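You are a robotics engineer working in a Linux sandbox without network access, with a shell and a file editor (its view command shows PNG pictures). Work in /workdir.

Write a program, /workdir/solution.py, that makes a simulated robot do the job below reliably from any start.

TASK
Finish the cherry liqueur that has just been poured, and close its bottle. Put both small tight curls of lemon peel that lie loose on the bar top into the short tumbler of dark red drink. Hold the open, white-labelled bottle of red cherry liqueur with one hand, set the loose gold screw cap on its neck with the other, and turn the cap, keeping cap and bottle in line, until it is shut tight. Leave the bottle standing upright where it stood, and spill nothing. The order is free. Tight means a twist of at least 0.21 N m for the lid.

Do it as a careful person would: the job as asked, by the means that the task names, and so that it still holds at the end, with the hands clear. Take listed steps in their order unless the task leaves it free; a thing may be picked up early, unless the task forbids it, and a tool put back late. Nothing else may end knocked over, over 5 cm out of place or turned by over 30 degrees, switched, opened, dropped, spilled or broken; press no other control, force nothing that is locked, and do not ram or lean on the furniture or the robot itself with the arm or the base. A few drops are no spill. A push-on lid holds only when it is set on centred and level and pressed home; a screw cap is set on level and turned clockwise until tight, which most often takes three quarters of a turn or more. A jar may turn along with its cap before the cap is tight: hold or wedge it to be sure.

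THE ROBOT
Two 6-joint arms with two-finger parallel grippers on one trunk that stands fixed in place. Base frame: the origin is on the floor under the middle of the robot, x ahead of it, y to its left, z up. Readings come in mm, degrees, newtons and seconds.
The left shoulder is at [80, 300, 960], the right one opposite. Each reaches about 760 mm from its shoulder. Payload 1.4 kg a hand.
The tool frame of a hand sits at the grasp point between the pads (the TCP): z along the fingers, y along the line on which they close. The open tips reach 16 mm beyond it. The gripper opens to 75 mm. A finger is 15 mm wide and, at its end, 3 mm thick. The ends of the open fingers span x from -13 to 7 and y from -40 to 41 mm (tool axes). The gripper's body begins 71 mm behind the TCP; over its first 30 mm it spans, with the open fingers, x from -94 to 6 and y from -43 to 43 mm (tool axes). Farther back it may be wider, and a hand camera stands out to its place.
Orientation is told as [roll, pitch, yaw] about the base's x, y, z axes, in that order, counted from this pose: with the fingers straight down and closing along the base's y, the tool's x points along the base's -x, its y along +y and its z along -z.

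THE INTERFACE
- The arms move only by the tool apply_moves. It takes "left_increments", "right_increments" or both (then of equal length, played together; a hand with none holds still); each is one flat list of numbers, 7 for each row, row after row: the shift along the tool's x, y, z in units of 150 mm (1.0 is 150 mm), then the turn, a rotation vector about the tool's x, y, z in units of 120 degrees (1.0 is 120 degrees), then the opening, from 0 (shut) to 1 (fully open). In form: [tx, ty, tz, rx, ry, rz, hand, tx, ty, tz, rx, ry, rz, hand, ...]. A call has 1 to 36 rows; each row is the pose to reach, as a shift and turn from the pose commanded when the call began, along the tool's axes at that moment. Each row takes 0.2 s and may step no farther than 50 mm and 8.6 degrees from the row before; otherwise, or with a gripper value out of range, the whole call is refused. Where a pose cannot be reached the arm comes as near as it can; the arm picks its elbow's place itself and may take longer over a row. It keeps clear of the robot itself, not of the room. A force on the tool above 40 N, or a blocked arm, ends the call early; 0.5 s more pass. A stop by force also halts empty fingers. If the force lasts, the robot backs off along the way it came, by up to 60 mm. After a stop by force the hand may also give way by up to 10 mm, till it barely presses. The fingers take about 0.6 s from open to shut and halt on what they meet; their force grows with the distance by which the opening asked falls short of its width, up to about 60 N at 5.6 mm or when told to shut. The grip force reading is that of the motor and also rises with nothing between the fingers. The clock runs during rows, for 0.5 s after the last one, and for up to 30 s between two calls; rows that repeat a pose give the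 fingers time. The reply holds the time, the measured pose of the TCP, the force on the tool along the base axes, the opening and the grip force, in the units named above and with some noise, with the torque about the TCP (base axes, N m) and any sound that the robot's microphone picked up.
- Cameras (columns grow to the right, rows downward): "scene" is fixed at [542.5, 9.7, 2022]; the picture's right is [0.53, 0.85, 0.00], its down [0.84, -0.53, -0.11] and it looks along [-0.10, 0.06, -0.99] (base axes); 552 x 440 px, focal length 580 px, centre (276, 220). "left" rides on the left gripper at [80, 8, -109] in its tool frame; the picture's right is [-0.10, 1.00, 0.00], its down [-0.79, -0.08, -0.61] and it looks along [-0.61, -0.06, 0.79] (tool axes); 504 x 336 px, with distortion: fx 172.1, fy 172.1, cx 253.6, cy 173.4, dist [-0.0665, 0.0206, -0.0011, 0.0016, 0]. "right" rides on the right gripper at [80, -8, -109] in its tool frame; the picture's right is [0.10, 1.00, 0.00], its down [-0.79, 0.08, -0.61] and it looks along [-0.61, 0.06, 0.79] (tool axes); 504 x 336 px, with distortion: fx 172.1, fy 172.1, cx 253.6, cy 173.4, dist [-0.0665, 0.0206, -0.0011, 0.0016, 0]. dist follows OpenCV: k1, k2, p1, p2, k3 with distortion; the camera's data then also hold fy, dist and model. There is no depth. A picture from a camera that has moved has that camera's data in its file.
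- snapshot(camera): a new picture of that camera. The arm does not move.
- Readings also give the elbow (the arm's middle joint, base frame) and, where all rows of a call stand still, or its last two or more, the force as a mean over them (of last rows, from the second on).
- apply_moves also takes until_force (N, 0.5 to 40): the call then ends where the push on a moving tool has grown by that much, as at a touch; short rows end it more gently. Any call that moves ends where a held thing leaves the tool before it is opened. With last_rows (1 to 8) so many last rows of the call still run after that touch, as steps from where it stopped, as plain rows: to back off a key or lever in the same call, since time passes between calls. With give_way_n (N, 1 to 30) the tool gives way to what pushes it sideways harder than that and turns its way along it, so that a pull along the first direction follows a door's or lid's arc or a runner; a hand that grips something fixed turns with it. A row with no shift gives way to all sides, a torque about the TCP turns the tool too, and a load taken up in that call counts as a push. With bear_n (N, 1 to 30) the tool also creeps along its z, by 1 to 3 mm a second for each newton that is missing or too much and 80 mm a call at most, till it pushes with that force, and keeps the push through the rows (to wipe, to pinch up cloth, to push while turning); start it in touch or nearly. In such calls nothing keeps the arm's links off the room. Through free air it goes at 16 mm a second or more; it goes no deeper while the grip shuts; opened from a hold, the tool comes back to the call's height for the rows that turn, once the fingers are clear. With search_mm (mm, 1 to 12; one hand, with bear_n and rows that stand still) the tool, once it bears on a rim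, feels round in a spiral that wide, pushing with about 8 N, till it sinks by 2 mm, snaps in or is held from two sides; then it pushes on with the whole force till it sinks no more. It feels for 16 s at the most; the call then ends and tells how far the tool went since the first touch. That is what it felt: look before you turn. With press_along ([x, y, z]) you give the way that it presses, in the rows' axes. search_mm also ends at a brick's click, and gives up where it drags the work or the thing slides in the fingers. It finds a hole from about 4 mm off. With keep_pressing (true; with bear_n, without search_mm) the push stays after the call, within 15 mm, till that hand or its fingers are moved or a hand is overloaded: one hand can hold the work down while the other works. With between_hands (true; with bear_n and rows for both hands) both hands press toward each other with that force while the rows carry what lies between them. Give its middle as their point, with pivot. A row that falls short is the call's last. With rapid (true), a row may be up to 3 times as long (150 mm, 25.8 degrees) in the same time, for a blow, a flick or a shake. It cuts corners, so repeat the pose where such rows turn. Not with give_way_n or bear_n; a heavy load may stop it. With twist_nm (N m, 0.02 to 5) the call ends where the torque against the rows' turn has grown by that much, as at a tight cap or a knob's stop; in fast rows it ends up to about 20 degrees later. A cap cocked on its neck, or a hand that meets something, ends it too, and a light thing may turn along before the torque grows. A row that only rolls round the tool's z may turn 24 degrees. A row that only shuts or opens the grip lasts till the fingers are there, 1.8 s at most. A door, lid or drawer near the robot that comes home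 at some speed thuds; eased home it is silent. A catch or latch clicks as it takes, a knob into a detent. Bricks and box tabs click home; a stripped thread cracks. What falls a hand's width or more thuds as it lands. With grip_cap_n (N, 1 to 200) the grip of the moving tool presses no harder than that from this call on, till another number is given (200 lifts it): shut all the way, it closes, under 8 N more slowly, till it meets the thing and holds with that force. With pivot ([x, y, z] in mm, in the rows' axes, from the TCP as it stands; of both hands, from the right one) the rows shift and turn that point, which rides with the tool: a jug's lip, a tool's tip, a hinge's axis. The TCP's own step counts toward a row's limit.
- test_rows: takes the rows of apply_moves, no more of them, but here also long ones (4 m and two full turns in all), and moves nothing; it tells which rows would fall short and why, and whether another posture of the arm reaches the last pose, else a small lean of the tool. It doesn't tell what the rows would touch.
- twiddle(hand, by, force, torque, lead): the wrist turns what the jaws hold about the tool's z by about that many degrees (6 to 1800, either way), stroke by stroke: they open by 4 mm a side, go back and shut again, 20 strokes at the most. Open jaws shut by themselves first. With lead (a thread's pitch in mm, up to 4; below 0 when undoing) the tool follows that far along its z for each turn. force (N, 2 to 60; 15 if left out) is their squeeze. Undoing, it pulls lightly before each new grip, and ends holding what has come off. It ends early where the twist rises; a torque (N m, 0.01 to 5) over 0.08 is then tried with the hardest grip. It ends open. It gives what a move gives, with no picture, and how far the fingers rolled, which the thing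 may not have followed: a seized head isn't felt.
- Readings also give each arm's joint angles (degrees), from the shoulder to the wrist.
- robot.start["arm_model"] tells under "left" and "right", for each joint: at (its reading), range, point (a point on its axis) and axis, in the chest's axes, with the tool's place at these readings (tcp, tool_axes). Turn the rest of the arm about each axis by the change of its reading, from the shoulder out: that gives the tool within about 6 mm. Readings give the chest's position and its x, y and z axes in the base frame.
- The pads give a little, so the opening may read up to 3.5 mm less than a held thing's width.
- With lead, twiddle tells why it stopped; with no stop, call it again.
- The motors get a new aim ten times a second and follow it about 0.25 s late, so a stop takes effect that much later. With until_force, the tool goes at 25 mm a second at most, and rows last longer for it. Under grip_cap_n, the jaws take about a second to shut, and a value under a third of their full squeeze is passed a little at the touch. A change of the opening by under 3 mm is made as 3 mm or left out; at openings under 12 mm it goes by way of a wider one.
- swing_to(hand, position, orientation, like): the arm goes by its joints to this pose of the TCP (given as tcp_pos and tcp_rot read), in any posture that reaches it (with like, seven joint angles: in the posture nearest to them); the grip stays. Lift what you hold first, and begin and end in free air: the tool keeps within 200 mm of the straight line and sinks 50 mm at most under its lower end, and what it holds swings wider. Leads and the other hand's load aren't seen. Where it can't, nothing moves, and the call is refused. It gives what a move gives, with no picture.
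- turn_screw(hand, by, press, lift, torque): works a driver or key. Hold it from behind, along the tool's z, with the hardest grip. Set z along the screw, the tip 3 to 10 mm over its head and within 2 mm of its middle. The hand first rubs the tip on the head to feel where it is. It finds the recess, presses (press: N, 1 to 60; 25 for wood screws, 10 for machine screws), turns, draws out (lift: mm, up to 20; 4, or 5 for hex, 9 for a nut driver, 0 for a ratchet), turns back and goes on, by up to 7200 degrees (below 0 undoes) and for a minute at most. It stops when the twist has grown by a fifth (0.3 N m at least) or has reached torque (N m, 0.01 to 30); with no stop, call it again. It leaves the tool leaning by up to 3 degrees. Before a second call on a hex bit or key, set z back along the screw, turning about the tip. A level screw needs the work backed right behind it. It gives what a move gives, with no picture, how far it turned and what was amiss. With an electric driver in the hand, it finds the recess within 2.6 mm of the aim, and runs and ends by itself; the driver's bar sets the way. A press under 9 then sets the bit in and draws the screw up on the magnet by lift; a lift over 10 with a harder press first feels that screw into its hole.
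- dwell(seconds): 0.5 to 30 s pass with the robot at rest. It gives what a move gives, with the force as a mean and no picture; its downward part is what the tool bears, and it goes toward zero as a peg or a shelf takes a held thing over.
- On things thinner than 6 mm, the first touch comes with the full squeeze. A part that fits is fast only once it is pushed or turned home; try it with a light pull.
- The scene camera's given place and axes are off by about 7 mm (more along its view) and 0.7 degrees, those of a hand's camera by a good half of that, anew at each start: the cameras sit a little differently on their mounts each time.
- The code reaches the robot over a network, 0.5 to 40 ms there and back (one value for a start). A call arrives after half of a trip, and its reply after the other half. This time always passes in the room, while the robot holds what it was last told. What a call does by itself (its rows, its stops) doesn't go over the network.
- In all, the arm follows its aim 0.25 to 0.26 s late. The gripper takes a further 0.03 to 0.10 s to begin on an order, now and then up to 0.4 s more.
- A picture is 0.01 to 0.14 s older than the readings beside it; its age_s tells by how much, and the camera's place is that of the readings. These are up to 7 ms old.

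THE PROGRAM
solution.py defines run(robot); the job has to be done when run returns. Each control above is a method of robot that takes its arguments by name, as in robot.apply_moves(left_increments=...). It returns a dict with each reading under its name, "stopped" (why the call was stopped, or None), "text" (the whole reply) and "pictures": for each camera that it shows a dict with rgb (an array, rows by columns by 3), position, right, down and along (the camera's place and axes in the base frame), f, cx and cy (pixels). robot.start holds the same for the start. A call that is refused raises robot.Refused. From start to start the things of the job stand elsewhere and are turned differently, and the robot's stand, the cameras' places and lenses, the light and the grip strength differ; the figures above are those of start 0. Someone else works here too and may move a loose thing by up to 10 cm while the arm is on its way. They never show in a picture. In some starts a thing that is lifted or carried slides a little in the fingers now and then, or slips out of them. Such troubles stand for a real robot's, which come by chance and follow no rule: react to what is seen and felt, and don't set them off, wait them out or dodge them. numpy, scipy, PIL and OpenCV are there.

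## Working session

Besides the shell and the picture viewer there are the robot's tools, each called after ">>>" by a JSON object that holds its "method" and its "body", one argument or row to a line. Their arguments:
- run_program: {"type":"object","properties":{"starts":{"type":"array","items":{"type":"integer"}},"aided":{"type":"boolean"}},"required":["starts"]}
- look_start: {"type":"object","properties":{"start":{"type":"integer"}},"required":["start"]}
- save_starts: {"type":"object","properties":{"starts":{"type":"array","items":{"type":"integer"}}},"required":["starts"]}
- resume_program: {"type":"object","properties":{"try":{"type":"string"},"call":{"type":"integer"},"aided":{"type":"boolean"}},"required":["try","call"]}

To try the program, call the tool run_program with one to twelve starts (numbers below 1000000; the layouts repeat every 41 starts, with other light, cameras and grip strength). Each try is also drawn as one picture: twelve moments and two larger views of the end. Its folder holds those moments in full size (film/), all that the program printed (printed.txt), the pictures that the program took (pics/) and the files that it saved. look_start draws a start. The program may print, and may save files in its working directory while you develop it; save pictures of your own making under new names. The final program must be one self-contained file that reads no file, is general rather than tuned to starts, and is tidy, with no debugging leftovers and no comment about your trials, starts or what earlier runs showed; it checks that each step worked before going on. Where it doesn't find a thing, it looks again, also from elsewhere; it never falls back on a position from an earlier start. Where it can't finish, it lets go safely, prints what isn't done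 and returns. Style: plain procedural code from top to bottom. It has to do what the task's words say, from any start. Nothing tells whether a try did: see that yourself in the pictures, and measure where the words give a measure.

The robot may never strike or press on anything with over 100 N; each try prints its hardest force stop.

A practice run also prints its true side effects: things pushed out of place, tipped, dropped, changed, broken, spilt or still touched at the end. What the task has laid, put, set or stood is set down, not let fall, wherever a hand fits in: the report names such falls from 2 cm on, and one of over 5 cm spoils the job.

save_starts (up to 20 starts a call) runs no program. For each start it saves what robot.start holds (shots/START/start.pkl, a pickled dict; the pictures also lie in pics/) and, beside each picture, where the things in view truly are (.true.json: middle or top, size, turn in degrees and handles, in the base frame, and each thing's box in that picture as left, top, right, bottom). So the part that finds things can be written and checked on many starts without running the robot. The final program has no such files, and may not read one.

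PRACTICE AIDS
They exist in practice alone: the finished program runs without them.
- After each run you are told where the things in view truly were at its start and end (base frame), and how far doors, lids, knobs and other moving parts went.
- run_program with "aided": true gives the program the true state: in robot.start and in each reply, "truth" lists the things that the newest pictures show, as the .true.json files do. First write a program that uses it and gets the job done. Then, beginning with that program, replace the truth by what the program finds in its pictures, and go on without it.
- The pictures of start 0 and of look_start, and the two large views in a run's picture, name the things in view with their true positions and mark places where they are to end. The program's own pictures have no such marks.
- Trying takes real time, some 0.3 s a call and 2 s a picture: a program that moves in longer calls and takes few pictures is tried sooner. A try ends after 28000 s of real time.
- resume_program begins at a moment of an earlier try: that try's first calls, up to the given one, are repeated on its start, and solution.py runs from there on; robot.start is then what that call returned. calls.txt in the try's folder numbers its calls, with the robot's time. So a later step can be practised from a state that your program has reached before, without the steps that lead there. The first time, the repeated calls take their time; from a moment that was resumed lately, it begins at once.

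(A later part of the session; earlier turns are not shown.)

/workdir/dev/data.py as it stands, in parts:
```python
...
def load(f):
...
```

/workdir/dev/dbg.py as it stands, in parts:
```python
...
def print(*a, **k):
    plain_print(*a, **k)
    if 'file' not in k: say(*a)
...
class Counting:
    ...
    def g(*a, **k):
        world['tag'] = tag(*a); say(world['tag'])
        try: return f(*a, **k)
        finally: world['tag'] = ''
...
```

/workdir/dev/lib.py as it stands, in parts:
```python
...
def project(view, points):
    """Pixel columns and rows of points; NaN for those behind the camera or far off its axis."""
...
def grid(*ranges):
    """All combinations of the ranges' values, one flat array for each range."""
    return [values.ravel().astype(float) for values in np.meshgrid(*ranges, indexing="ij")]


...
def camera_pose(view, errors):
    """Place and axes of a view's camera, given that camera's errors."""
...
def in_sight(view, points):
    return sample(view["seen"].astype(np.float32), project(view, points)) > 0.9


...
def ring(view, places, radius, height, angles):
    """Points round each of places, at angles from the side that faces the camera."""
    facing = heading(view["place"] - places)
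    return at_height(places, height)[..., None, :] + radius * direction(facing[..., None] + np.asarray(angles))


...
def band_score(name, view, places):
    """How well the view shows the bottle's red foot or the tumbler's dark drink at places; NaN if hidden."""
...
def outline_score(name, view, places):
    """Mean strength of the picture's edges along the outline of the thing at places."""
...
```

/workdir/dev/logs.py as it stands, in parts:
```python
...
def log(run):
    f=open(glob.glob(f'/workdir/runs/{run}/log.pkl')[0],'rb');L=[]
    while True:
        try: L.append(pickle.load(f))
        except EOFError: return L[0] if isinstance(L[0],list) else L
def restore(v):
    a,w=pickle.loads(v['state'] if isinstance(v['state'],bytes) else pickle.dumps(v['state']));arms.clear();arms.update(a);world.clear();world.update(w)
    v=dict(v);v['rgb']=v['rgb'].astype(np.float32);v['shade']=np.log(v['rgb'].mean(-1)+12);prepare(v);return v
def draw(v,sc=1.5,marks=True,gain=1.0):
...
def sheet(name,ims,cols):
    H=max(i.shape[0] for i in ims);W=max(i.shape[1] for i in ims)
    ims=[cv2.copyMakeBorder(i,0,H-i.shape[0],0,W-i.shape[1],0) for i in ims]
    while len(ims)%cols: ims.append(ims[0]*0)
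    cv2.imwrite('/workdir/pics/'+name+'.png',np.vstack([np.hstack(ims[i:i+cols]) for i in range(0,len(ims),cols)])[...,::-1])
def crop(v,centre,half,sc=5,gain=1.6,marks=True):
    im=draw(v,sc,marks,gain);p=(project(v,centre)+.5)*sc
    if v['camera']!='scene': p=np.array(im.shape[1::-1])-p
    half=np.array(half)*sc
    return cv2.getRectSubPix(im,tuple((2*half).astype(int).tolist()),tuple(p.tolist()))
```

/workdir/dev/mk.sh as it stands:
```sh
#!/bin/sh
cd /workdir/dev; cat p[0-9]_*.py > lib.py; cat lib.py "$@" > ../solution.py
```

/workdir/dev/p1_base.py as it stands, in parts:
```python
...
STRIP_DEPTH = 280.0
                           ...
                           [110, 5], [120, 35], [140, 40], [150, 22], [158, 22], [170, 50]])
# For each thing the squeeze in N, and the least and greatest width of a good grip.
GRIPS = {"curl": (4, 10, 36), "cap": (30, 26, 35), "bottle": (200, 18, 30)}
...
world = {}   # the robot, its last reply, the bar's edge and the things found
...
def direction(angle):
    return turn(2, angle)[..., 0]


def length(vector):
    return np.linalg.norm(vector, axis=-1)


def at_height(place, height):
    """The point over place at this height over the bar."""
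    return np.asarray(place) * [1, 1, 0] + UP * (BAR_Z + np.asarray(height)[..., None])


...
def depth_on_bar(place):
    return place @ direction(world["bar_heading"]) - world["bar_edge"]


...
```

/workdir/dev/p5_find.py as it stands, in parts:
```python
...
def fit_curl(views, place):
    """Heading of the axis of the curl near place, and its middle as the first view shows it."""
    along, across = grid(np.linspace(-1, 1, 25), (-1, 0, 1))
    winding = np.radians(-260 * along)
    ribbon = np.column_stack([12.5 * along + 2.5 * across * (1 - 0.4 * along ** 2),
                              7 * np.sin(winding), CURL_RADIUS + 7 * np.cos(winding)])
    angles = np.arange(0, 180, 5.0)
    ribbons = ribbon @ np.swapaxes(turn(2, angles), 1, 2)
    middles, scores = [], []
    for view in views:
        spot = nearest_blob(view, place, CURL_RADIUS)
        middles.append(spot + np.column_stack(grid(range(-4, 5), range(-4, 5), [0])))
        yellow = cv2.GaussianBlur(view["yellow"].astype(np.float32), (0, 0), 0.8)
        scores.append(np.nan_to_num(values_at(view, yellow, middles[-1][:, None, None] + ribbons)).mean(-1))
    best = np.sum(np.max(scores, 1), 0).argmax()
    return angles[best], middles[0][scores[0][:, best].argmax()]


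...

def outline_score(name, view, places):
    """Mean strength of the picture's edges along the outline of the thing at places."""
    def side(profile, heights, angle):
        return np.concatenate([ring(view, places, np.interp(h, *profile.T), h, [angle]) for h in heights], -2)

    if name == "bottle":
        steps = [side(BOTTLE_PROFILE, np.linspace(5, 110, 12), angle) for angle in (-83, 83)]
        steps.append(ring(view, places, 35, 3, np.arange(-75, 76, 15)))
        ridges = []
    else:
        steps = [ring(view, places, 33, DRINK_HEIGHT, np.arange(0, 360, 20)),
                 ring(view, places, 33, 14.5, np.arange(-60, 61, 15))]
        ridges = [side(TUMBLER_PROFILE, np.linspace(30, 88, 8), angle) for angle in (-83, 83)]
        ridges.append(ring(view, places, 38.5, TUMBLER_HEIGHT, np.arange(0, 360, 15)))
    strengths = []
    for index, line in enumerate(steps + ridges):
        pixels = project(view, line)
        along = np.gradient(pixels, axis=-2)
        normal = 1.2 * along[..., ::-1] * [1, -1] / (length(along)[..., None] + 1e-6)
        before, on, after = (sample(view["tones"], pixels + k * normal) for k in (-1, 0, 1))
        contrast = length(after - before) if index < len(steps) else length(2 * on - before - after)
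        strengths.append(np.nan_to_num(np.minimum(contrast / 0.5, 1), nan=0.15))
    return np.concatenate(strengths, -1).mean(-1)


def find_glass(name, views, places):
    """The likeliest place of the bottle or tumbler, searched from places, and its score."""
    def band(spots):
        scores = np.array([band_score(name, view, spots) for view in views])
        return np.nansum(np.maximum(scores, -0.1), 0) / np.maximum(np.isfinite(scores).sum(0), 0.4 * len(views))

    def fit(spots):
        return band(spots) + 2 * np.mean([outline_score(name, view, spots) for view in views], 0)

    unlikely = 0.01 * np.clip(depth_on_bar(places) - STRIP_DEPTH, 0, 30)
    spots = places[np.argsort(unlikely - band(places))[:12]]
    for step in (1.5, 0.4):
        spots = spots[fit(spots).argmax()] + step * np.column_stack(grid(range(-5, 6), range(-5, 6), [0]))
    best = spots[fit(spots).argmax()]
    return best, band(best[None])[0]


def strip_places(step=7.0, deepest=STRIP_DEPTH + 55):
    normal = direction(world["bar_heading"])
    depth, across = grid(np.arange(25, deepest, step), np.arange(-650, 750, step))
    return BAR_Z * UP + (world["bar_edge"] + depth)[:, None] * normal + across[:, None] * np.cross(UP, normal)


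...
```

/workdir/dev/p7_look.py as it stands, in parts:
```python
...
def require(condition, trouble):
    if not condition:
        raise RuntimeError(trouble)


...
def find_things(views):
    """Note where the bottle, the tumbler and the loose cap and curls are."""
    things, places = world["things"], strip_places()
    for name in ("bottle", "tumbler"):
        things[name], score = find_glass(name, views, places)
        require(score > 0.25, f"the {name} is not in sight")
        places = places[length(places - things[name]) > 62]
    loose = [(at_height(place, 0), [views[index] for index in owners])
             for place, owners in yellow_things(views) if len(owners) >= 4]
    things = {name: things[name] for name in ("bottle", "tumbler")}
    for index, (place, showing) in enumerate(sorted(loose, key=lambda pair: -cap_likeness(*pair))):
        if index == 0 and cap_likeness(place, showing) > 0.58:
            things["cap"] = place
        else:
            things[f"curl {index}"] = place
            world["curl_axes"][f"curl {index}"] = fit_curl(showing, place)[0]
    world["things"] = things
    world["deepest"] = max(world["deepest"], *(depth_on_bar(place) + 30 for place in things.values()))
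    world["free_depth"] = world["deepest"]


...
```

```bash
cd /workdir/dev; python - <<'E'
from logs import *
ims=[]
for r in ('030_start13','030_start14','030_start17'):
    L=[v for v in log(r) if v['tag']=='near cap'][:2]
    for v in L:
        v=restore(v);print(r,v['blobs'].round(),project(v,at_height(world['things']['cap'],11)))
        v['rgb'][~v['seen']]*=0.6;v['rgb'][v['yellow']>0]=(255,0,255)
        ims.append(draw(v,1))
sheet('a',ims,2)
E
grep -v turn ../runs/030_start17/detail.txt | head -40 | cut -c1-170
```

```text
030_start13 [[240.  86.  44.]
 [424. 130.  12.]
 [407. 132.  14.]
 [389. 139.   4.]
 [422. 138.   4.]
 [449. 146.  34.]
 [418. 147.  12.]
 [386. 157.  13.]
 [417. 174.  37.]
 [124. 178.   8.]] [242.3  91.4]
030_start13 [[315.  82.  23.]
 [386.  79.   3.]
 [240.  96.  45.]
 [296.  84.   9.]
 [380.  88.   9.]
 [372. 110.  23.]
 [172. 116.  22.]
 [ 23. 125.  37.]] [243.5  96.3]
030_start14 [[252. 150.  30.]
 [150. 159.  41.]
 [ 50. 178.  16.]
 [ 28. 183.  14.]
 [418. 189.  33.]
 [144. 196.  32.]
 [441. 193.   4.]
 [440. 201.  16.]
 [407. 214.  15.]
 [134. 224.  42.]
 [443. 230.  40.]
 [ 48. 228.  20.]
 [374. 221.  14.]
 [ 32. 224.   7.]
 [360. 223.   8.]] [252.3 151.3]
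030_start14 [[303.  87.  11.]
 [290.  90.  12.]
 [241. 105.  56.]
 [276.  90.   7.]
 [403.  92.   7.]
 [392. 114.  28.]
 [ 26. 119.   7.]
 [170. 159.   8.]
 [169. 167.  11.]
 [168. 177.   6.]] [249.1 101. ]
030_start17 [[256. 104.  40.]
 [158. 114.   8.]
 [159. 131.  12.]
 [160. 159.  23.]
 [161. 169.  23.]
 [408. 182.  27.]
 [145. 186.  33.]
 [428. 192.   8.]
 [140. 199.  40.]
 [395. 209.  26.]
 [ 85. 214.  19.]
 [423. 218.  22.]
 [442. 216.  12.]
 [107. 216.  13.]
 [145. 220.   7.]] [255.5 108.7]
030_start17 [[373.  84.  17.]
 [353.  85.   9.]
 [248. 103.  38.]
 [285.  96.  29.]
 [125. 113.  20.]] [249.8 101.2]
[8 11] survey
[10 13]    TRUTH curl [ 572. -144.  928.  -43.  166.]
[10 13]    TRUTH curl [481. -30. 928.  95. 166.]
[10 13]    TRUTH tumbler [ 463. -212.  966. -114.    0.]
[10 13]    TRUTH bottle [ 537.   60. 1046. -114.    0.]
[10 13]    TRUTH cap [500. 150. 931.  90.   0.]
[35 46]   found {'bottle': [-0.0, -0.0], 'tumbler': [-3.0, -1.0], 'cap': [2.0, 1.0], 'curl 1': [-0.0, -1.0], 'curl 2': [-0.0, -0.0]}
[37 51] look tumbler
[39 53]   locate tumbler right err [-3.1 -1.1] old [-3.1 -1.1]
[42 57]   locate curl 2 right err [ 4.5 -0.8] old [-0.  -0.1]
[48 75]   grasp curl 2 right w 15.2 F 5.9 tcp [ 573.8 -144.   934.8]
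[48 75] held curl 2
[49 75]    TRUTH curl [ 569. -141.  928.  -27.  178.]
[51 80] near tumbler
[52 80]    TRUTH curl [ 460. -213. 1033.    5.  169.]
[55 86] in tumbler
[56 86]    TRUTH curl [ 460. -212.  978.    5.  170.]
[59 92] released
[60 92]    TRUTH curl [ 456. -212.  940.    6.  173.]
[62 97] look tumbler
[64 102]   locate tumbler left err [-3.1 -1.1] old [-3.1 -1.1]
[67 105]   locate curl 1 left err [ 18.8 181.9] old [ 20.7 181.3]
[73 121]   grasp curl 1 left w 23.7 F 2.8 tcp [476.5 -30.3 936.6]
[73 121] held curl 1
[76 127]   STOP left stopped in row 10 (left hand): the held thing left the tool; the commanded pose is now the
[76 127] Trouble: the left hand did not get through
[81 137] survey
[83 139]    TRUTH curl [ 492. -143.  928. -142.  166.]
[108 171]   found {'bottle': [1.0, 0.0], 'tumbler': [-4.0, -0.0], 'cap': [2.0, 2.0], 'curl 1': [-1.0, -1.0]}
[110 177] look tumbler
[112 182]   locate tumbler left err [-3.6 -0.3] old [-3.6 -0.3]
[115 185]   locate curl 1 left err [-2.6 -7.1] old [-0.8 -1.3]
[121 201]   grasp curl 1 left w 21.8 F 2.8 tcp [ 487.6 -145.9  936.6]
[121 201] held curl 1
[124 207] near tumbler
[125 207]    TRUTH curl [ 462. -208. 1074. -116.  171.]
[128 214] in tumbler
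[129 214]    TRUTH curl [ 459. -208. 1012. -116.  171.]
[132 220] released
[133 220]    TRUTH curl [ 478. -199.  940.  -37.   18.]
```

View /workdir/pics/a.png

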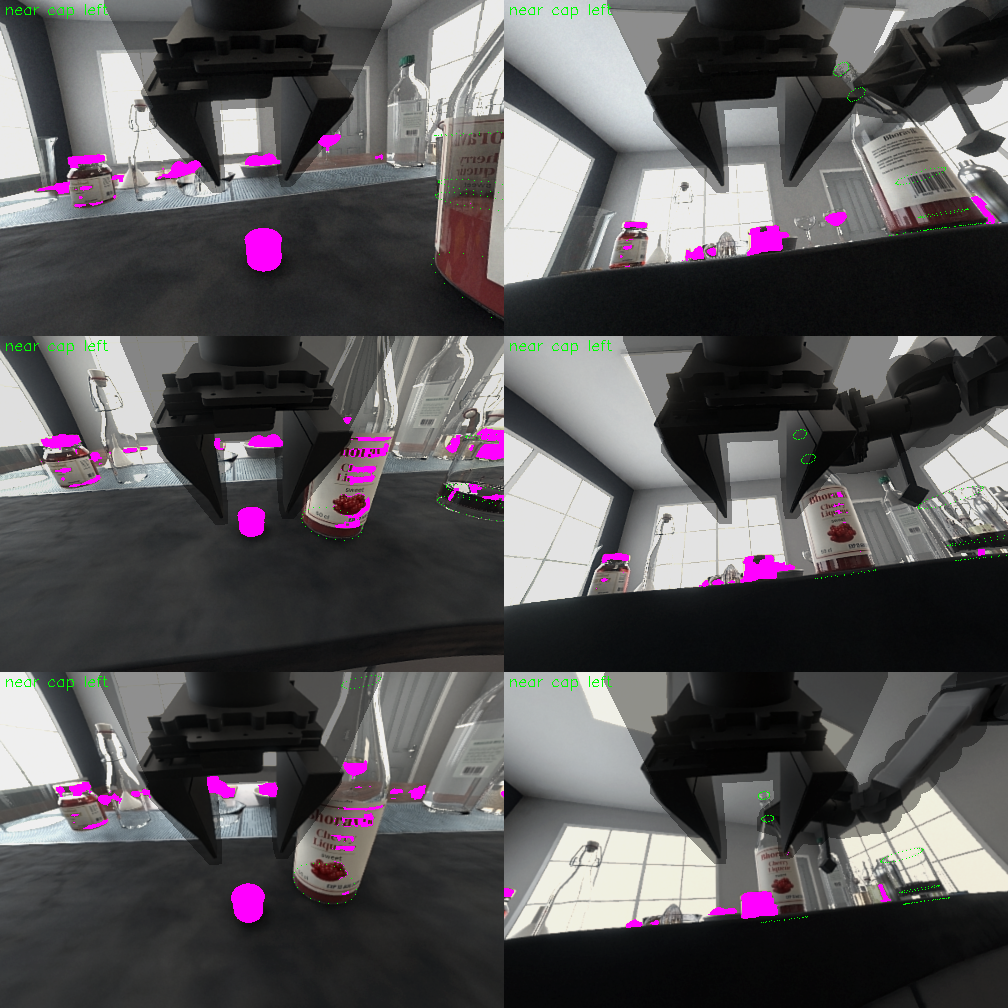

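```bash
cd /workdir/dev; for s in 13 22; do echo == $s; grep -v -E "turn|survey|near|look|held|released|in tumbler" ../runs/030_start$s/detail.txt | head -36 | cut -c1-150; done; for s in 15 16; do echo == $s;  grep -E "found|tumbler .*err|Trouble" ../runs/030_start$s/detail.txt | head -12 | cut -c1-150; done
```

```text
== 13
[10 12]    TRUTH curl [ 709. -269.  928.   73.  166.]
[10 12]    TRUTH curl [ 611. -156.  928.   64.  166.]
[10 12]    TRUTH tumbler [ 686.  -59.  966. -120.    0.]
[10 12]    TRUTH bottle [ 579.  105. 1046.   66.    0.]
[10 12]    TRUTH cap [650. 250. 931.  90.   0.]
[35 42]   found {'bottle': [1.0, -1.0], 'tumbler': [-3.0, -2.0], 'cap': [4.0, -0.0], 'curl 1': [-1.0, 0.0], 'curl 2': [-1.0, -1.0]}
[39 50]   locate tumbler right err [-2.7 -1.7] old [-2.7 -1.7]
[42 53]   locate curl 2 right err [-1.5 -0.7] old [-0.6 -0.7]
[46 63]   grasp curl 2 right w 15.0 F 6.2 tcp [ 606.1 -159.9  933.8]
[50 68]    TRUTH curl [ 681.  -59. 1083.   29.  150.]
[55 78]    TRUTH curl [ 684.  -59. 1018.   28.  150.]
[59 84]    TRUTH curl [691. -57. 940.  29. 173.]
[63 88]   locate tumbler right err [-2.7 -1.7] old [-2.7 -1.7]
[66 91]   locate curl 1 right err [  21.3 -210.2] old [  24.  -209.8]
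[70 100]   STOP right stopped in row 9 (right hand): the force on the tool passed its limit at 40 N (the reading
[70 100] Trouble: the right hand met something
[102 140]   found {'bottle': [2.0, -1.0], 'tumbler': [-3.0, -1.0], 'cap': [4.0, -1.0], 'curl 1': [24.0, -210.0]}
[106 149]   locate tumbler right err [-2.7 -1.3] old [-2.7 -1.3]
[109 152]   locate curl 1 right err [  22.3 -210. ] old [  24.2 -210.3]
[113 160]   grasp curl 1 right w 33.8 F 4.1 tcp [ 702.6 -269.3  935.6]
[117 165]    TRUTH curl [ 686.  -55. 1075.   89.  135.]
[123 179]    TRUTH curl [ 686.  -58. 1024.   89.  133.]
[127 185]    TRUTH curl [ 692.  -37.  943. -149.   77.]
[131 193]    TRUTH cap [ 895.  553. 1012.  -90.    0.]
[131 193]   locate cap left err [-4.6 -0.7] old [ 4.2 -0.6]
[136 205]   grasp cap left w 30.8 F 28.3 tcp [638.9 249.6 935.6]
[149 230]    TRUTH cap [592. 269. 931.  92.   0.]
[149 230]   locate bottle right err [ 1.9 -1.2] old [ 1.9 -1.2]
[158 251]   grasp bottle right w 26.0 F 49.9 tcp [ 580.   100.3 1111.2]
[161 255]   locate cap left err None old [-8.5 -0.1]
[161 255] Trouble: the cap is no longer where it was
[194 300]   found {'bottle': [2.0, -0.0], 'tumbler': [-2.0, -1.0], 'cap': [3.0, 0.0]}
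[198 307]   locate bottle right err [ 2.2 -0.5] old [ 2.2 -0.5]
[206 324]   grasp bottle right w 26.0 F 50.3 tcp [ 580.2  100.7 1109. ]
[209 328]   locate cap left err None old [2.7 0.3]
[209 328] Trouble: the cap is no longer where it was
== 22
[10 13]    TRUTH tumbler [ 593. -107.  966.   89.    0.]
[10 13]    TRUTH curl [575. -55. 928.  -1. 166.]
[10 13]    TRUTH bottle [ 706.   22. 1046. -125.    0.]
[10 13]    TRUTH cap [600. 250. 931.  90.   0.]
[12 16]    TRUTH curl [ 598. -195.  928.  126.  166.]
[35 44]   found {'bottle': [0.0, 1.0], 'tumbler': [-2.0, -0.0], 'cap': [2.0, 0.0], 'curl 1': [-2.0, 1.0], 'curl 2': [1.0, 0.0]}
[39 52]   locate tumbler right err [-2. -0.] old [-2. -0.]
[42 57]   locate curl 2 right err [-1.6  1.1] old [0.6 0.5]
[46 66]   grasp curl 2 right w 22.9 F 5.1 tcp [ 592.3 -194.3  933.8]
[50 71]    TRUTH curl [ 592. -106. 1075.  133.  160.]
[56 85]    TRUTH curl [ 594. -107. 1011.  132.  160.]
[60 91]    TRUTH curl [ 594. -107.  940.  133.  163.]
[64 100]   locate tumbler left err [-2. -0.] old [-2. -0.]
[67 103]   locate curl 1 left err [-18.3  49.9] old [-18.5  51.8]
[73 120]   grasp curl 1 left w 33.3 F 7.1 tcp [570.5 -52.2 935.3]
[77 126]    TRUTH curl [ 592. -108. 1093.   29.  136.]
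[83 140]    TRUTH curl [ 591. -108. 1022.   29.  137.]
[87 146]    TRUTH curl [ 595. -123.  944.   71.  112.]
[93 159]   locate bottle left err [0.3 0.8] old [0.3 0.8]
[102 179]   grasp bottle left w 27.0 F 60.2 tcp [ 702.9   23.  1105.5]
[112 202]    TRUTH bottle [ 559.  108. 1046. -128.    0.]
[137 234]   found {'bottle': [-0.0, -0.0], 'tumbler': [-3.0, 0.0], 'cap': [1.0, 0.0]}
[141 241]    TRUTH cap [ 845.  543. 1012.  -90.    0.]
[141 241]   locate cap left err [-3.9 -1.4] old [1.2 0.5]
[146 253]   grasp cap left w 30.7 F 28.7 tcp [592.3 249.5 937.6]
[157 273]    TRUTH cap [535. 230. 931.  86.   0.]
[157 273]   locate bottle right err [-0.3 -0.3] old [-0.3 -0.3]
[165 292]   grasp bottle right w 26.5 F 60.1 tcp [ 557.2  104.6 1110.1]
[168 296]   locate cap left err None old [-4.3  0.6]
[168 296] Trouble: the cap is no longer where it was
[201 342]   found {'bottle': [-0.0, -0.0], 'tumbler': [-3.0, 0.0], 'cap': [2.0, -0.0]}
[205 350]   locate bottle right err [-0.2 -0.3] old [-0.2 -0.3]
[214 372]   grasp bottle right w 26.5 F 59.9 tcp [ 558.2  103.  1108.3]
[217 377]   locate cap left err None old [ 1.5 -0.2]
[217 377] Trouble: the cap is no longer where it was
[250 424]   found {'bottle': [-0.0, -1.0], 'tumbler': [-3.0, -0.0], 'cap': [1.0, -0.0]}
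== 15
[35 45]   found {'bottle': [3.0, -2.0], 'tumbler': [1.0, -2.0], 'cap': [4.0, -1.0], 'curl 1': [1.0, -1.0], 'curl 2': [-1.0, -1.0]}
[39 54]   locate tumbler right err None old [ 0.7 -1.8]
[39 54] Trouble: the tumbler is no longer where it was
[70 96]   found {'bottle': [2.0, -1.0], 'tumbler': [0.0, -1.0], 'cap': [4.0, -0.0], 'curl 1': [0.0, -0.0], 'curl 2': [2.0, -0.0]}
[74 104]   locate tumbler right err None old [ 0.3 -1. ]
[74 104] Trouble: the tumbler is no longer where it was
[105 146]   found {'bottle': [3.0, -1.0], 'tumbler': [1.0, -1.0], 'cap': [4.0, -1.0], 'curl 1': [2.0, -0.0], 'curl 2': [-0.0, -0.0]}
[109 154]   locate tumbler right err [ 0.7 -1.4] old [ 0.7 -1.4]
[134 196]   locate tumbler right err [ 0.7 -1.4] old [ 0.7 -1.4]
[188 306] Trouble: the cap is no longer where it was
[221 355]   found {'bottle': [3.0, -1.0], 'tumbler': [0.0, -1.0], 'cap': [4.0, -0.0]}
[237 390] Trouble: the cap is no longer where it was
== 16
[35 46]   found {'bottle': [4.0, -4.0], 'tumbler': [-1.0, 2.0], 'cap': [5.0, -3.0], 'curl 1': [3.0, -5.0], 'curl 2': [-1.0, -8.0]}
[39 53]   locate tumbler right err None old [-0.8  2. ]
[39 53] Trouble: the tumbler is no longer where it was
[70 94] Trouble: the tumbler is not in sight
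[101 134] Trouble: the tumbler is not in sight
[132 175]   found {'bottle': [4.0, -6.0], 'tumbler': [-3.0, 2.0], 'cap': [5.0, -3.0], 'curl 1': [3.0, -6.0], 'curl 2': [-1.0, -7.0]}
[136 181]   locate tumbler right err [-2.7  2.4] old [-2.7  2.4]
[160 221]   locate tumbler right err [-2.7  2.4] old [-2.7  2.4]
[230 346]   found {'bottle': [5.0, -5.0], 'tumbler': [-2.0, 3.0], 'cap': [6.0, -3.0]}
[260 404] Trouble: the cap is no longer where it was
[293 454]   found {'bottle': [4.0, -4.0], 'tumbler': [-3.0, 2.0], 'cap': [4.0, -5.0]}
[309 489] Trouble: the cap is no longer where it was
```

```bash
cd /workdir/dev; python - <<'E'
from logs import *
ims=[]
for r,sel in (('030_start16',None),('030_start15',None)):
    L=log(r);T=[v for v in L if 'tumbler' in v['truth']][0]['truth']['tumbler'][0][:3]*[1,1,0]+[0,0,920]
    S=[v for v in L if v['tag']=='survey'][13:26]+[v for v in L if v['tag']=='look tumbler'][:3]
    restore(L[-1]);th=world['things']
    for v in S:
        v=restore(v);world['things']=th;world['bar_edge']=pickle.loads(L[-1]['state'])[1]['bar_edge']
        p=project(v,T+[0,0,40])
        if not (np.isfinite(p).all() and 0<p[0]<504 and 0<p[1]<336): continue
        near=T+np.column_stack(grid(range(-6,7,2),range(-6,7,2),[0]))
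        b=band_score('tumbler',v,near);o=outline_score('tumbler',v,near)
        im=crop(v,T+[0,0,40],(62,62),2,2.0,False)
        cv2.putText(im,'%s %.2f %.2f'%(v['camera'][0]+v['tag'][0],np.nanmax(np.append(b,-1)),o.max()),(3,14),0,0.5,(0,255,0),1);ims.append(im)
sheet('a',ims,6)
E
```

```text
(no output)
```

View /workdir/pics/a.png

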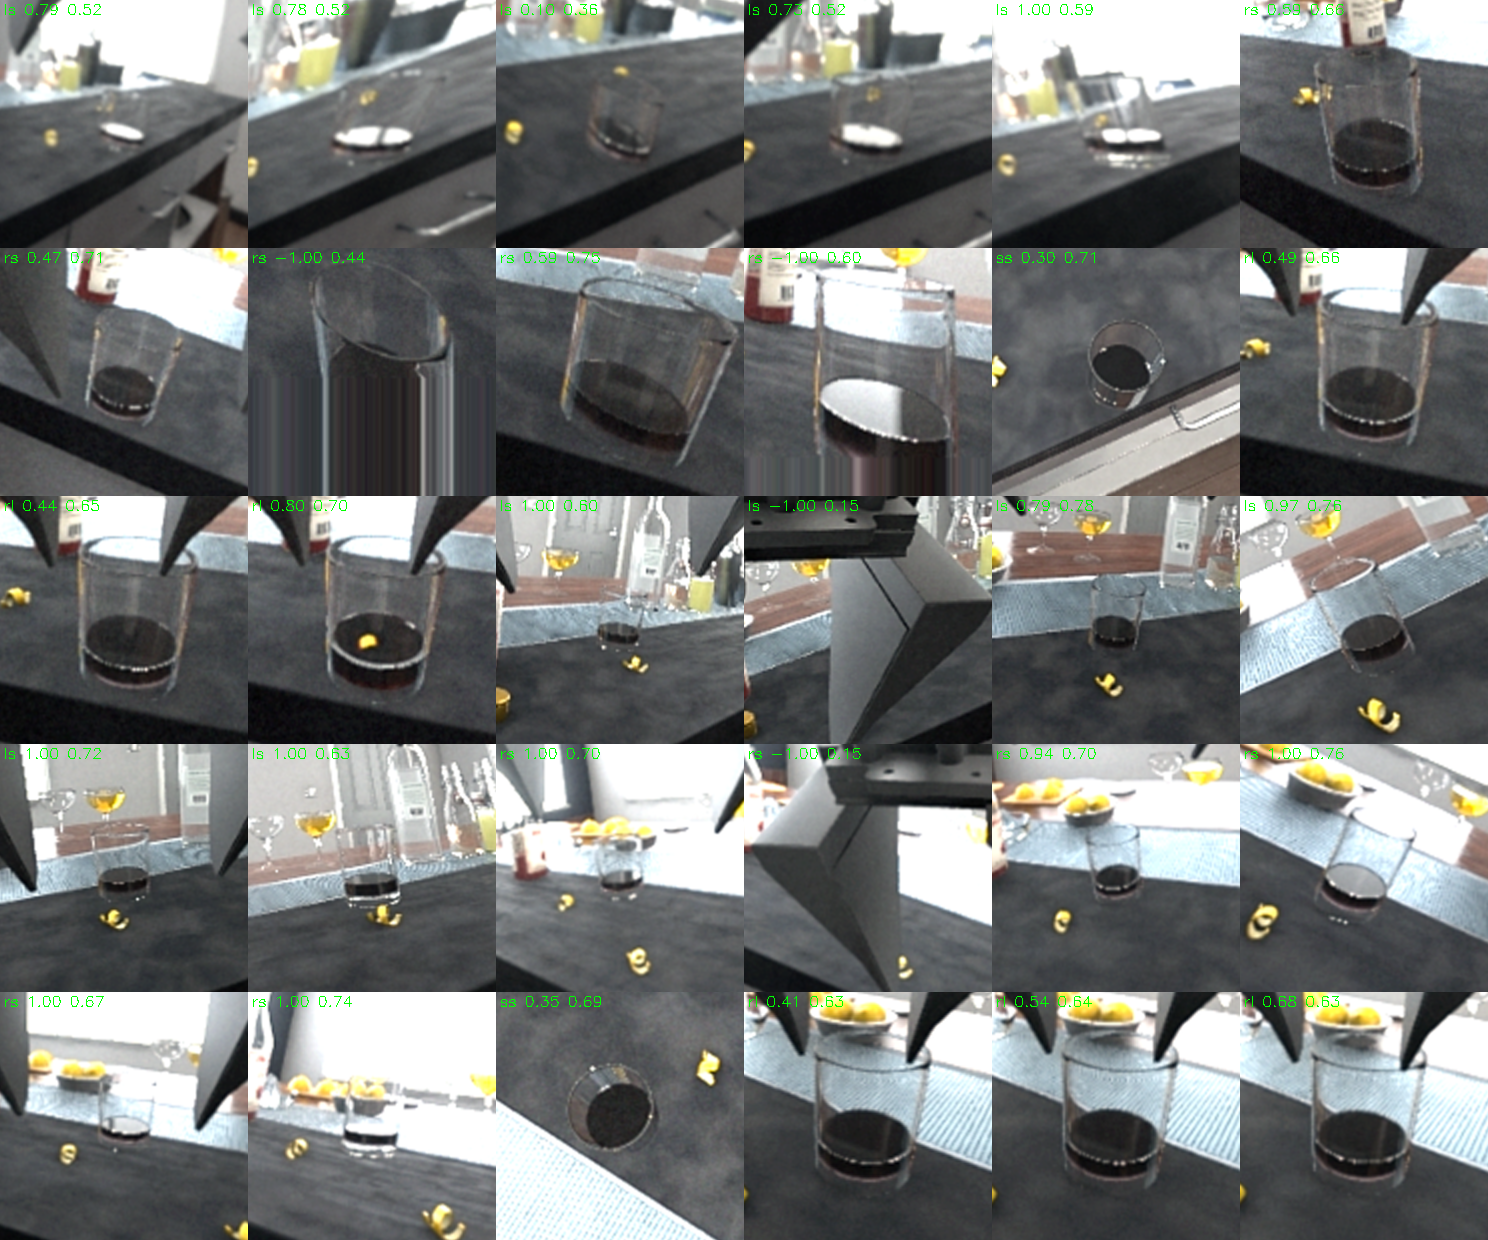

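```bash
cd /workdir/dev; ls ../runs | tr '\n' ' '; ls ../runs/*/log.pkl | wc -l; cat > t42.py <<'E'
from logs import *
from multiprocessing import Pool
import os
def one(r):
    L=log(r);out=[];rng=np.random.default_rng(0)
    last=pickle.loads(L[-1]['state'])[1];T={};n=0
    for v in L:
        for k in ('tumbler','bottle'):
            if k in v['truth']: T[k]=at_height(v['truth'][k][0][:3],0)
        if not pickle.loads(v['state'])[1].get('calibrated'): continue
        if v['tag']=='survey':
            n+=1
            if n>13: continue
        elif not v['tag'].split()[0] in ('look','near'): continue
        v=restore(v)
        for k in T:
            if k not in world['things']: continue
            P=[T[k]+rng.normal(size=3)*[2,2,0]]
            while len(P)<7:
                p=T[k]+rng.uniform(25,100)*direction(rng.uniform(0,360))
                if 40<depth_on_bar(p)<280: P.append(p)
            near=np.array(P)[:,None]+np.column_stack(grid(range(-6,7,2),range(-6,7,2),[0]))
            b=band_score(k,v,near);o=outline_score(k,v,near)
            vis=np.mean([in_sight(v,ring(v,np.array(P),35,h,np.arange(-90,91,30))).mean(-1) for h in (5,30,60,90)],0)
            out.append(dict(r=r,tag=v['tag'],cam=v['camera'],k=k,b=b,o=o,vis=vis,d=length(v['place']-T[k]),call=v['call']))
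    return out
R=[os.path.basename(os.path.dirname(p)) for p in sorted(glob.glob('/workdir/runs/0[23]*/log.pkl')) if os.path.basename(os.path.dirname(p))[:3] in ('027','030')]
with Pool(2) as p: D=sum(p.map(one,R),[])
pickle.dump(D,open('ver.pkl','wb'))
E
time python t42.py; python - <<'E'
import pickle,numpy as np
np.set_printoptions(precision=2,suppress=True,linewidth=200)
D=pickle.load(open('/workdir/dev/ver.pkl','rb'))
for k in ('tumbler','bottle'):
  for name,sel in (('scene',lambda d:d['cam']=='scene'),('survey',lambda d:d['tag']=='survey' and d['cam']!='scene'),('look',lambda d:d['tag']=='look '+k),('near',lambda d:d['tag']=='near '+k)):
    S=[d for d in D if d['k']==k and sel(d)]
    if not S: continue
    vis=np.array([d['vis'] for d in S]);print(k,name,len(S),'vis',np.percentile(vis[:,0],[5,25,50]))
    for nm,f in (('o',lambda d:d['o']),('b',lambda d:np.nan_to_num(d['b'],nan=0)),('2o+b',lambda d:2*d['o']+np.clip(np.nan_to_num(d['b'],nan=0),0,1))):
        A=np.array([f(d).max(-1) for d in S]);g=vis>0.7
        if g[:,0].any(): print('   ',nm,'pos',np.percentile(A[g[:,0],0],[0,5,25,50]),'neg',np.percentile(A[:,1:][g[:,1:]],[50,75,95,100]))
E
```

```text
002_start1 005_start0 006_start0 007_start0 008_start0 009_start0 010_start3 011_start3 012_start1 012_start18 012_start3 013_start0 014_start0 014_start19 014_start25 015_start1 015_start10 015_start11 015_start12 015_start2 015_start3 015_start4 015_start5 015_start6 015_start7 015_start8 015_start9 016_start4 016_start5 016_start7 017_start0 017_start1 018_start0 018_start1 019_start0 019_start1 020_start0 021_start0 022_start1 023_start1 024_start1 025_start1 026_start1 027_start0 027_start1 027_start2 027_start3 027_start4 027_start7 028_start21 028_start27 029_start27 029_start39 030_start13 030_start14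 030_start15 030_start16 030_start17 030_start20 030_start22 030_start23 28
tumbler scene 13 vis [1. 1. 1.]
    o pos [0.66 0.68 0.77 0.8 ] neg [0.29 0.35 0.5  0.58]
    b pos [0.2  0.21 0.46 0.68] neg [0.15 0.25 0.43 0.8 ]
    2o+b pos [1.39 1.52 1.68 2.03] neg [0.66 0.84 1.15 1.59]
tumbler survey 156 vis [0.   0.93 1.  ]
    o pos [0.32 0.46 0.58 0.68] neg [0.37 0.44 0.54 0.71]
    b pos [0.   0.   0.71 1.  ] neg [0.   0.16 0.4  1.  ]
    2o+b pos [0.64 1.07 1.7  2.2 ] neg [0.77 0.96 1.24 2.03]
tumbler look 42 vis [0.86 0.89 0.89]
    o pos [0.4  0.46 0.56 0.64] neg [0.3  0.35 0.43 0.5 ]
    b pos [0.4  0.53 0.77 0.93] neg [0.04 0.18 0.34 1.  ]
    2o+b pos [1.4  1.6  1.86 2.02] neg [0.64 0.77 0.97 1.39]
tumbler near 25 vis [0.16 0.32 0.57]
    o pos [0.6  0.61 0.64 0.73] neg [0.26 0.33 0.45 0.53]
    b pos [0.6  0.6  0.63 0.71] neg [0.02 0.18 0.41 0.64]
    2o+b pos [1.46 1.5  1.59 1.61] neg [0.61 0.77 1.01 1.18]
bottle scene 13 vis [0.93 1.   1.  ]
    o pos [0.8  0.82 0.9  0.95] neg [0.35 0.44 0.66 0.77]
    b pos [0.   0.23 0.42 0.82] neg [0.05 0.12 0.21 0.48]
    2o+b pos [1.66 1.89 2.19 2.37] neg [0.71 0.92 1.33 1.59]
bottle survey 156 vis [0.19 0.89 1.  ]
    o pos [0.55 0.68 0.76 0.84] neg [0.42 0.51 0.69 0.97]
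    b pos [0. 0. 1. 1.] neg [0.05 0.16 0.33 0.89]
    2o+b pos [1.11 1.63 2.47 2.6 ] neg [0.88 1.09 1.46 2.35]
bottle look 60 vis [1. 1. 1.]
    o pos [0.44 0.68 0.75 0.77] neg [0.43 0.5  0.64 0.86]
    b pos [0.6 1.  1.  1. ] neg [0.07 0.16 0.32 0.76]
    2o+b pos [1.47 2.35 2.5  2.54] neg [0.88 1.06 1.37 1.82]
bottle near 60 vis [0. 0. 0.]
real	0m14.544s
user	0m22.261s
sys	0m1.604s
```

```bash
cd /workdir/dev; python - <<'E'
def sub(f,a,b,n=1):
    s=open(f).read(); assert s.count(a)>=1,(f,a); open(f,'w').write(s.replace(a,b))
def block(f,a,b,new):
    s=open(f).read();i=s.index(a);j=s.index(b,i) if b else len(s);open(f,'w').write(s[:i]+new+s[j:])
sub('p5_find.py','''def outline_score(name, view, places):
    """Mean strength of the picture's edges along the outline of the thing at places."""''','''def outline_strengths(name, view, places):
    """Strength of the picture's edges along the outline of the thing at places; NaN where hidden."""''')
sub('p5_find.py','''        strengths.append(np.nan_to_num(np.minimum(contrast / 0.5, 1), nan=0.15))
    return np.concatenate(strengths, -1).mean(-1)
''','''        strengths.append(np.minimum(contrast / 0.5, 1))
    return np.concatenate(strengths, -1)


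def around(place, step, count):
    """A square of places about place."""
    return place + step * np.column_stack(grid(range(-count, count + 1), range(-count, count + 1), [0]))


def glass_evidence(name, views, place):
    """How much the views speak for the bottle or tumbler being at place; under 0, against it."""
    evidence = 0.0
    for view in views:
        spots = around(place, 2, 3)
        strengths, band = outline_strengths(name, view, spots), band_score(name, view, spots)
        seen = np.isfinite(strengths).mean()
        if seen > 0.4 and np.isfinite(band).all():
            scores = 2 * np.nansum(strengths, -1) / np.isfinite(strengths).sum(-1) + np.clip(band, 0, 1)
            evidence += seen * (scores.max() - GLASS_SCORE[name])
    return evidence
''')
block('p5_find.py','def find_glass(','def strip_places','''def find_glass(name, views, places):
    """The likeliest place of the bottle or tumbler, searched from places."""
    def band(spots):
        scores = np.array([band_score(name, view, spots) for view in views])
        return np.nansum(np.maximum(scores, -0.1), 0) / np.maximum(np.isfinite(scores).sum(0), 0.4 * len(views))

    def fit(spots):
        outlines = np.nan_to_num([outline_strengths(name, view, spots) for view in views], nan=0.15)
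        return band(spots) + 2 * outlines.mean((0, 2)) - unlikely(spots)

    def unlikely(spots):
        return 0.01 * np.clip(depth_on_bar(spots) - STRIP_DEPTH - 10, 0, 30)

    spots = places[np.argsort(unlikely(places) - band(places))[:60]]
    for step in (1.5, 0.4):
        spots = around(spots[fit(spots).argmax()], step, 5)
    return spots[fit(spots).argmax()]


''')
sub('p5_find.py','middles.append(spot + np.column_stack(grid(range(-4, 5), range(-4, 5), [0])))','middles.append(around(spot, 1, 4))')
sub('p1_base.py','# For each thing the squeeze','# A picture scores over this for a glass that is there, and under it for one that is not.\nGLASS_SCORE = {"bottle": 1.5, "tumbler": 1.2}\n# For each thing the squeeze')
sub('p7_look.py','''        things[name], score = find_glass(name, views, places)
        require(score > 0.25, f"the {name} is not in sight")
''','''        place = find_glass(name, views, places)
        require(glass_evidence(name, views, place) > 0, f"the {name} is not in sight")
        things[name] = place
''')
E
sh mk.sh dbg.py; cat > t43.py <<'E'
from logs import *
from multiprocessing import Pool
import os
def surveys(r):
    L=log(r);S=[];cur=[]
    for v in L:
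        if v['tag']=='survey':
            cur.append(v)
            if v['camera']=='scene': S.append(cur);cur=[]
    return L,S
def prep(L,s):
    nxt=[v for v in L if pickle.loads(v['state'])[1].get('calibrated') and v['call']>=s[-1]['call']]
    if not nxt: return None
    V=[restore(v) for v in s];restore(nxt[0])
    for v in V: v['place'],v['axes']=camera_pose(v,world['errors'][v['camera']])
    return V
def alltruth(s):
    T={}
    for v in s:
        for n,L in v['truth'].items():
            for t in L:
                if not any(length(t[:3]-o[:3])<5 for o in T.get(n,[])): T.setdefault(n,[]).append(t)
    return T
def one(r):
    L,S=surveys(r);out=[]
    for s in S[:4]:
        V=prep(L,s)
        if V is None: continue
        T=alltruth(s);P=strip_places();row=[]
        for n in ('bottle','tumbler'):
            p=find_glass(n,V,P);world['things'][n]=p;Q=P[length(P-p)>62]
            row+=[length((p-T[n][0][:3])[:2]),glass_evidence(n,V,p),glass_evidence(n,V,find_glass(n,V,Q))];P=Q
        out.append(row)
    return r,np.array(out)
if __name__=='__main__':
  R=[os.path.basename(os.path.dirname(p)) for p in sorted(glob.glob('/workdir/runs/0[23]*/log.pkl')) if os.path.basename(os.path.dirname(p))[:3] in sys.argv[1:]]
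  with Pool(2) as p:
    for r,o in p.imap(one,R): print(r,len(o),'err',o[:,[0,3]].max(0),'ev',o[:,[1,4]].min(0),'false',o[:,[2,5]].max(0))
E
time python t43.py 027 030
```

```text
027_start0 3 err [4.2 5.5] ev [11.2  9.5] false [0.3 0. ]
027_start1 4 err [2.7 3.3] ev [11.1 11.8] false [0.8 3.4]
027_start2 4 err [2.3 1.6] ev [9.4 6.6] false [-0.8  3.3]
027_start3 4 err [4.1 4.9] ev [9.1 6.2] false [-0.  -0.9]
027_start4 4 err [1.5 3.9] ev [10.4  6.9] false [-1.3 -1.3]
027_start7 2 err [1.5 5.9] ev [12.6  4.7] false [3.3 2.9]
030_start13 4 err [2.4 3.4] ev [11.6 10.2] false [1.1 3.1]
030_start14 4 err [1.6 1.6] ev [11.4 10.9] false [1.7 3. ]
030_start15 4 err [3.5 1.9] ev [10.2 11.7] false [0.4 1.1]
030_start16 4 err [6.7 5.9] ev [7.8 2.5] false [-2.3 -1.2]
030_start17 4 err [1.1 3.6] ev [10.5  8. ] false [-0.5  0. ]
030_start20 1 err [1.8 2.4] ev [8.  9.9] false [-1.2  0.3]
030_start22 4 err [0.8 3.5] ev [9.9 9.1] false [1. 0.]
030_start23 4 err [1.6 4.6] ev [10.7  7.7] false [-0.9 -1.3]
real	1m11.969s
user	2m7.965s
sys	0m1.098s
```

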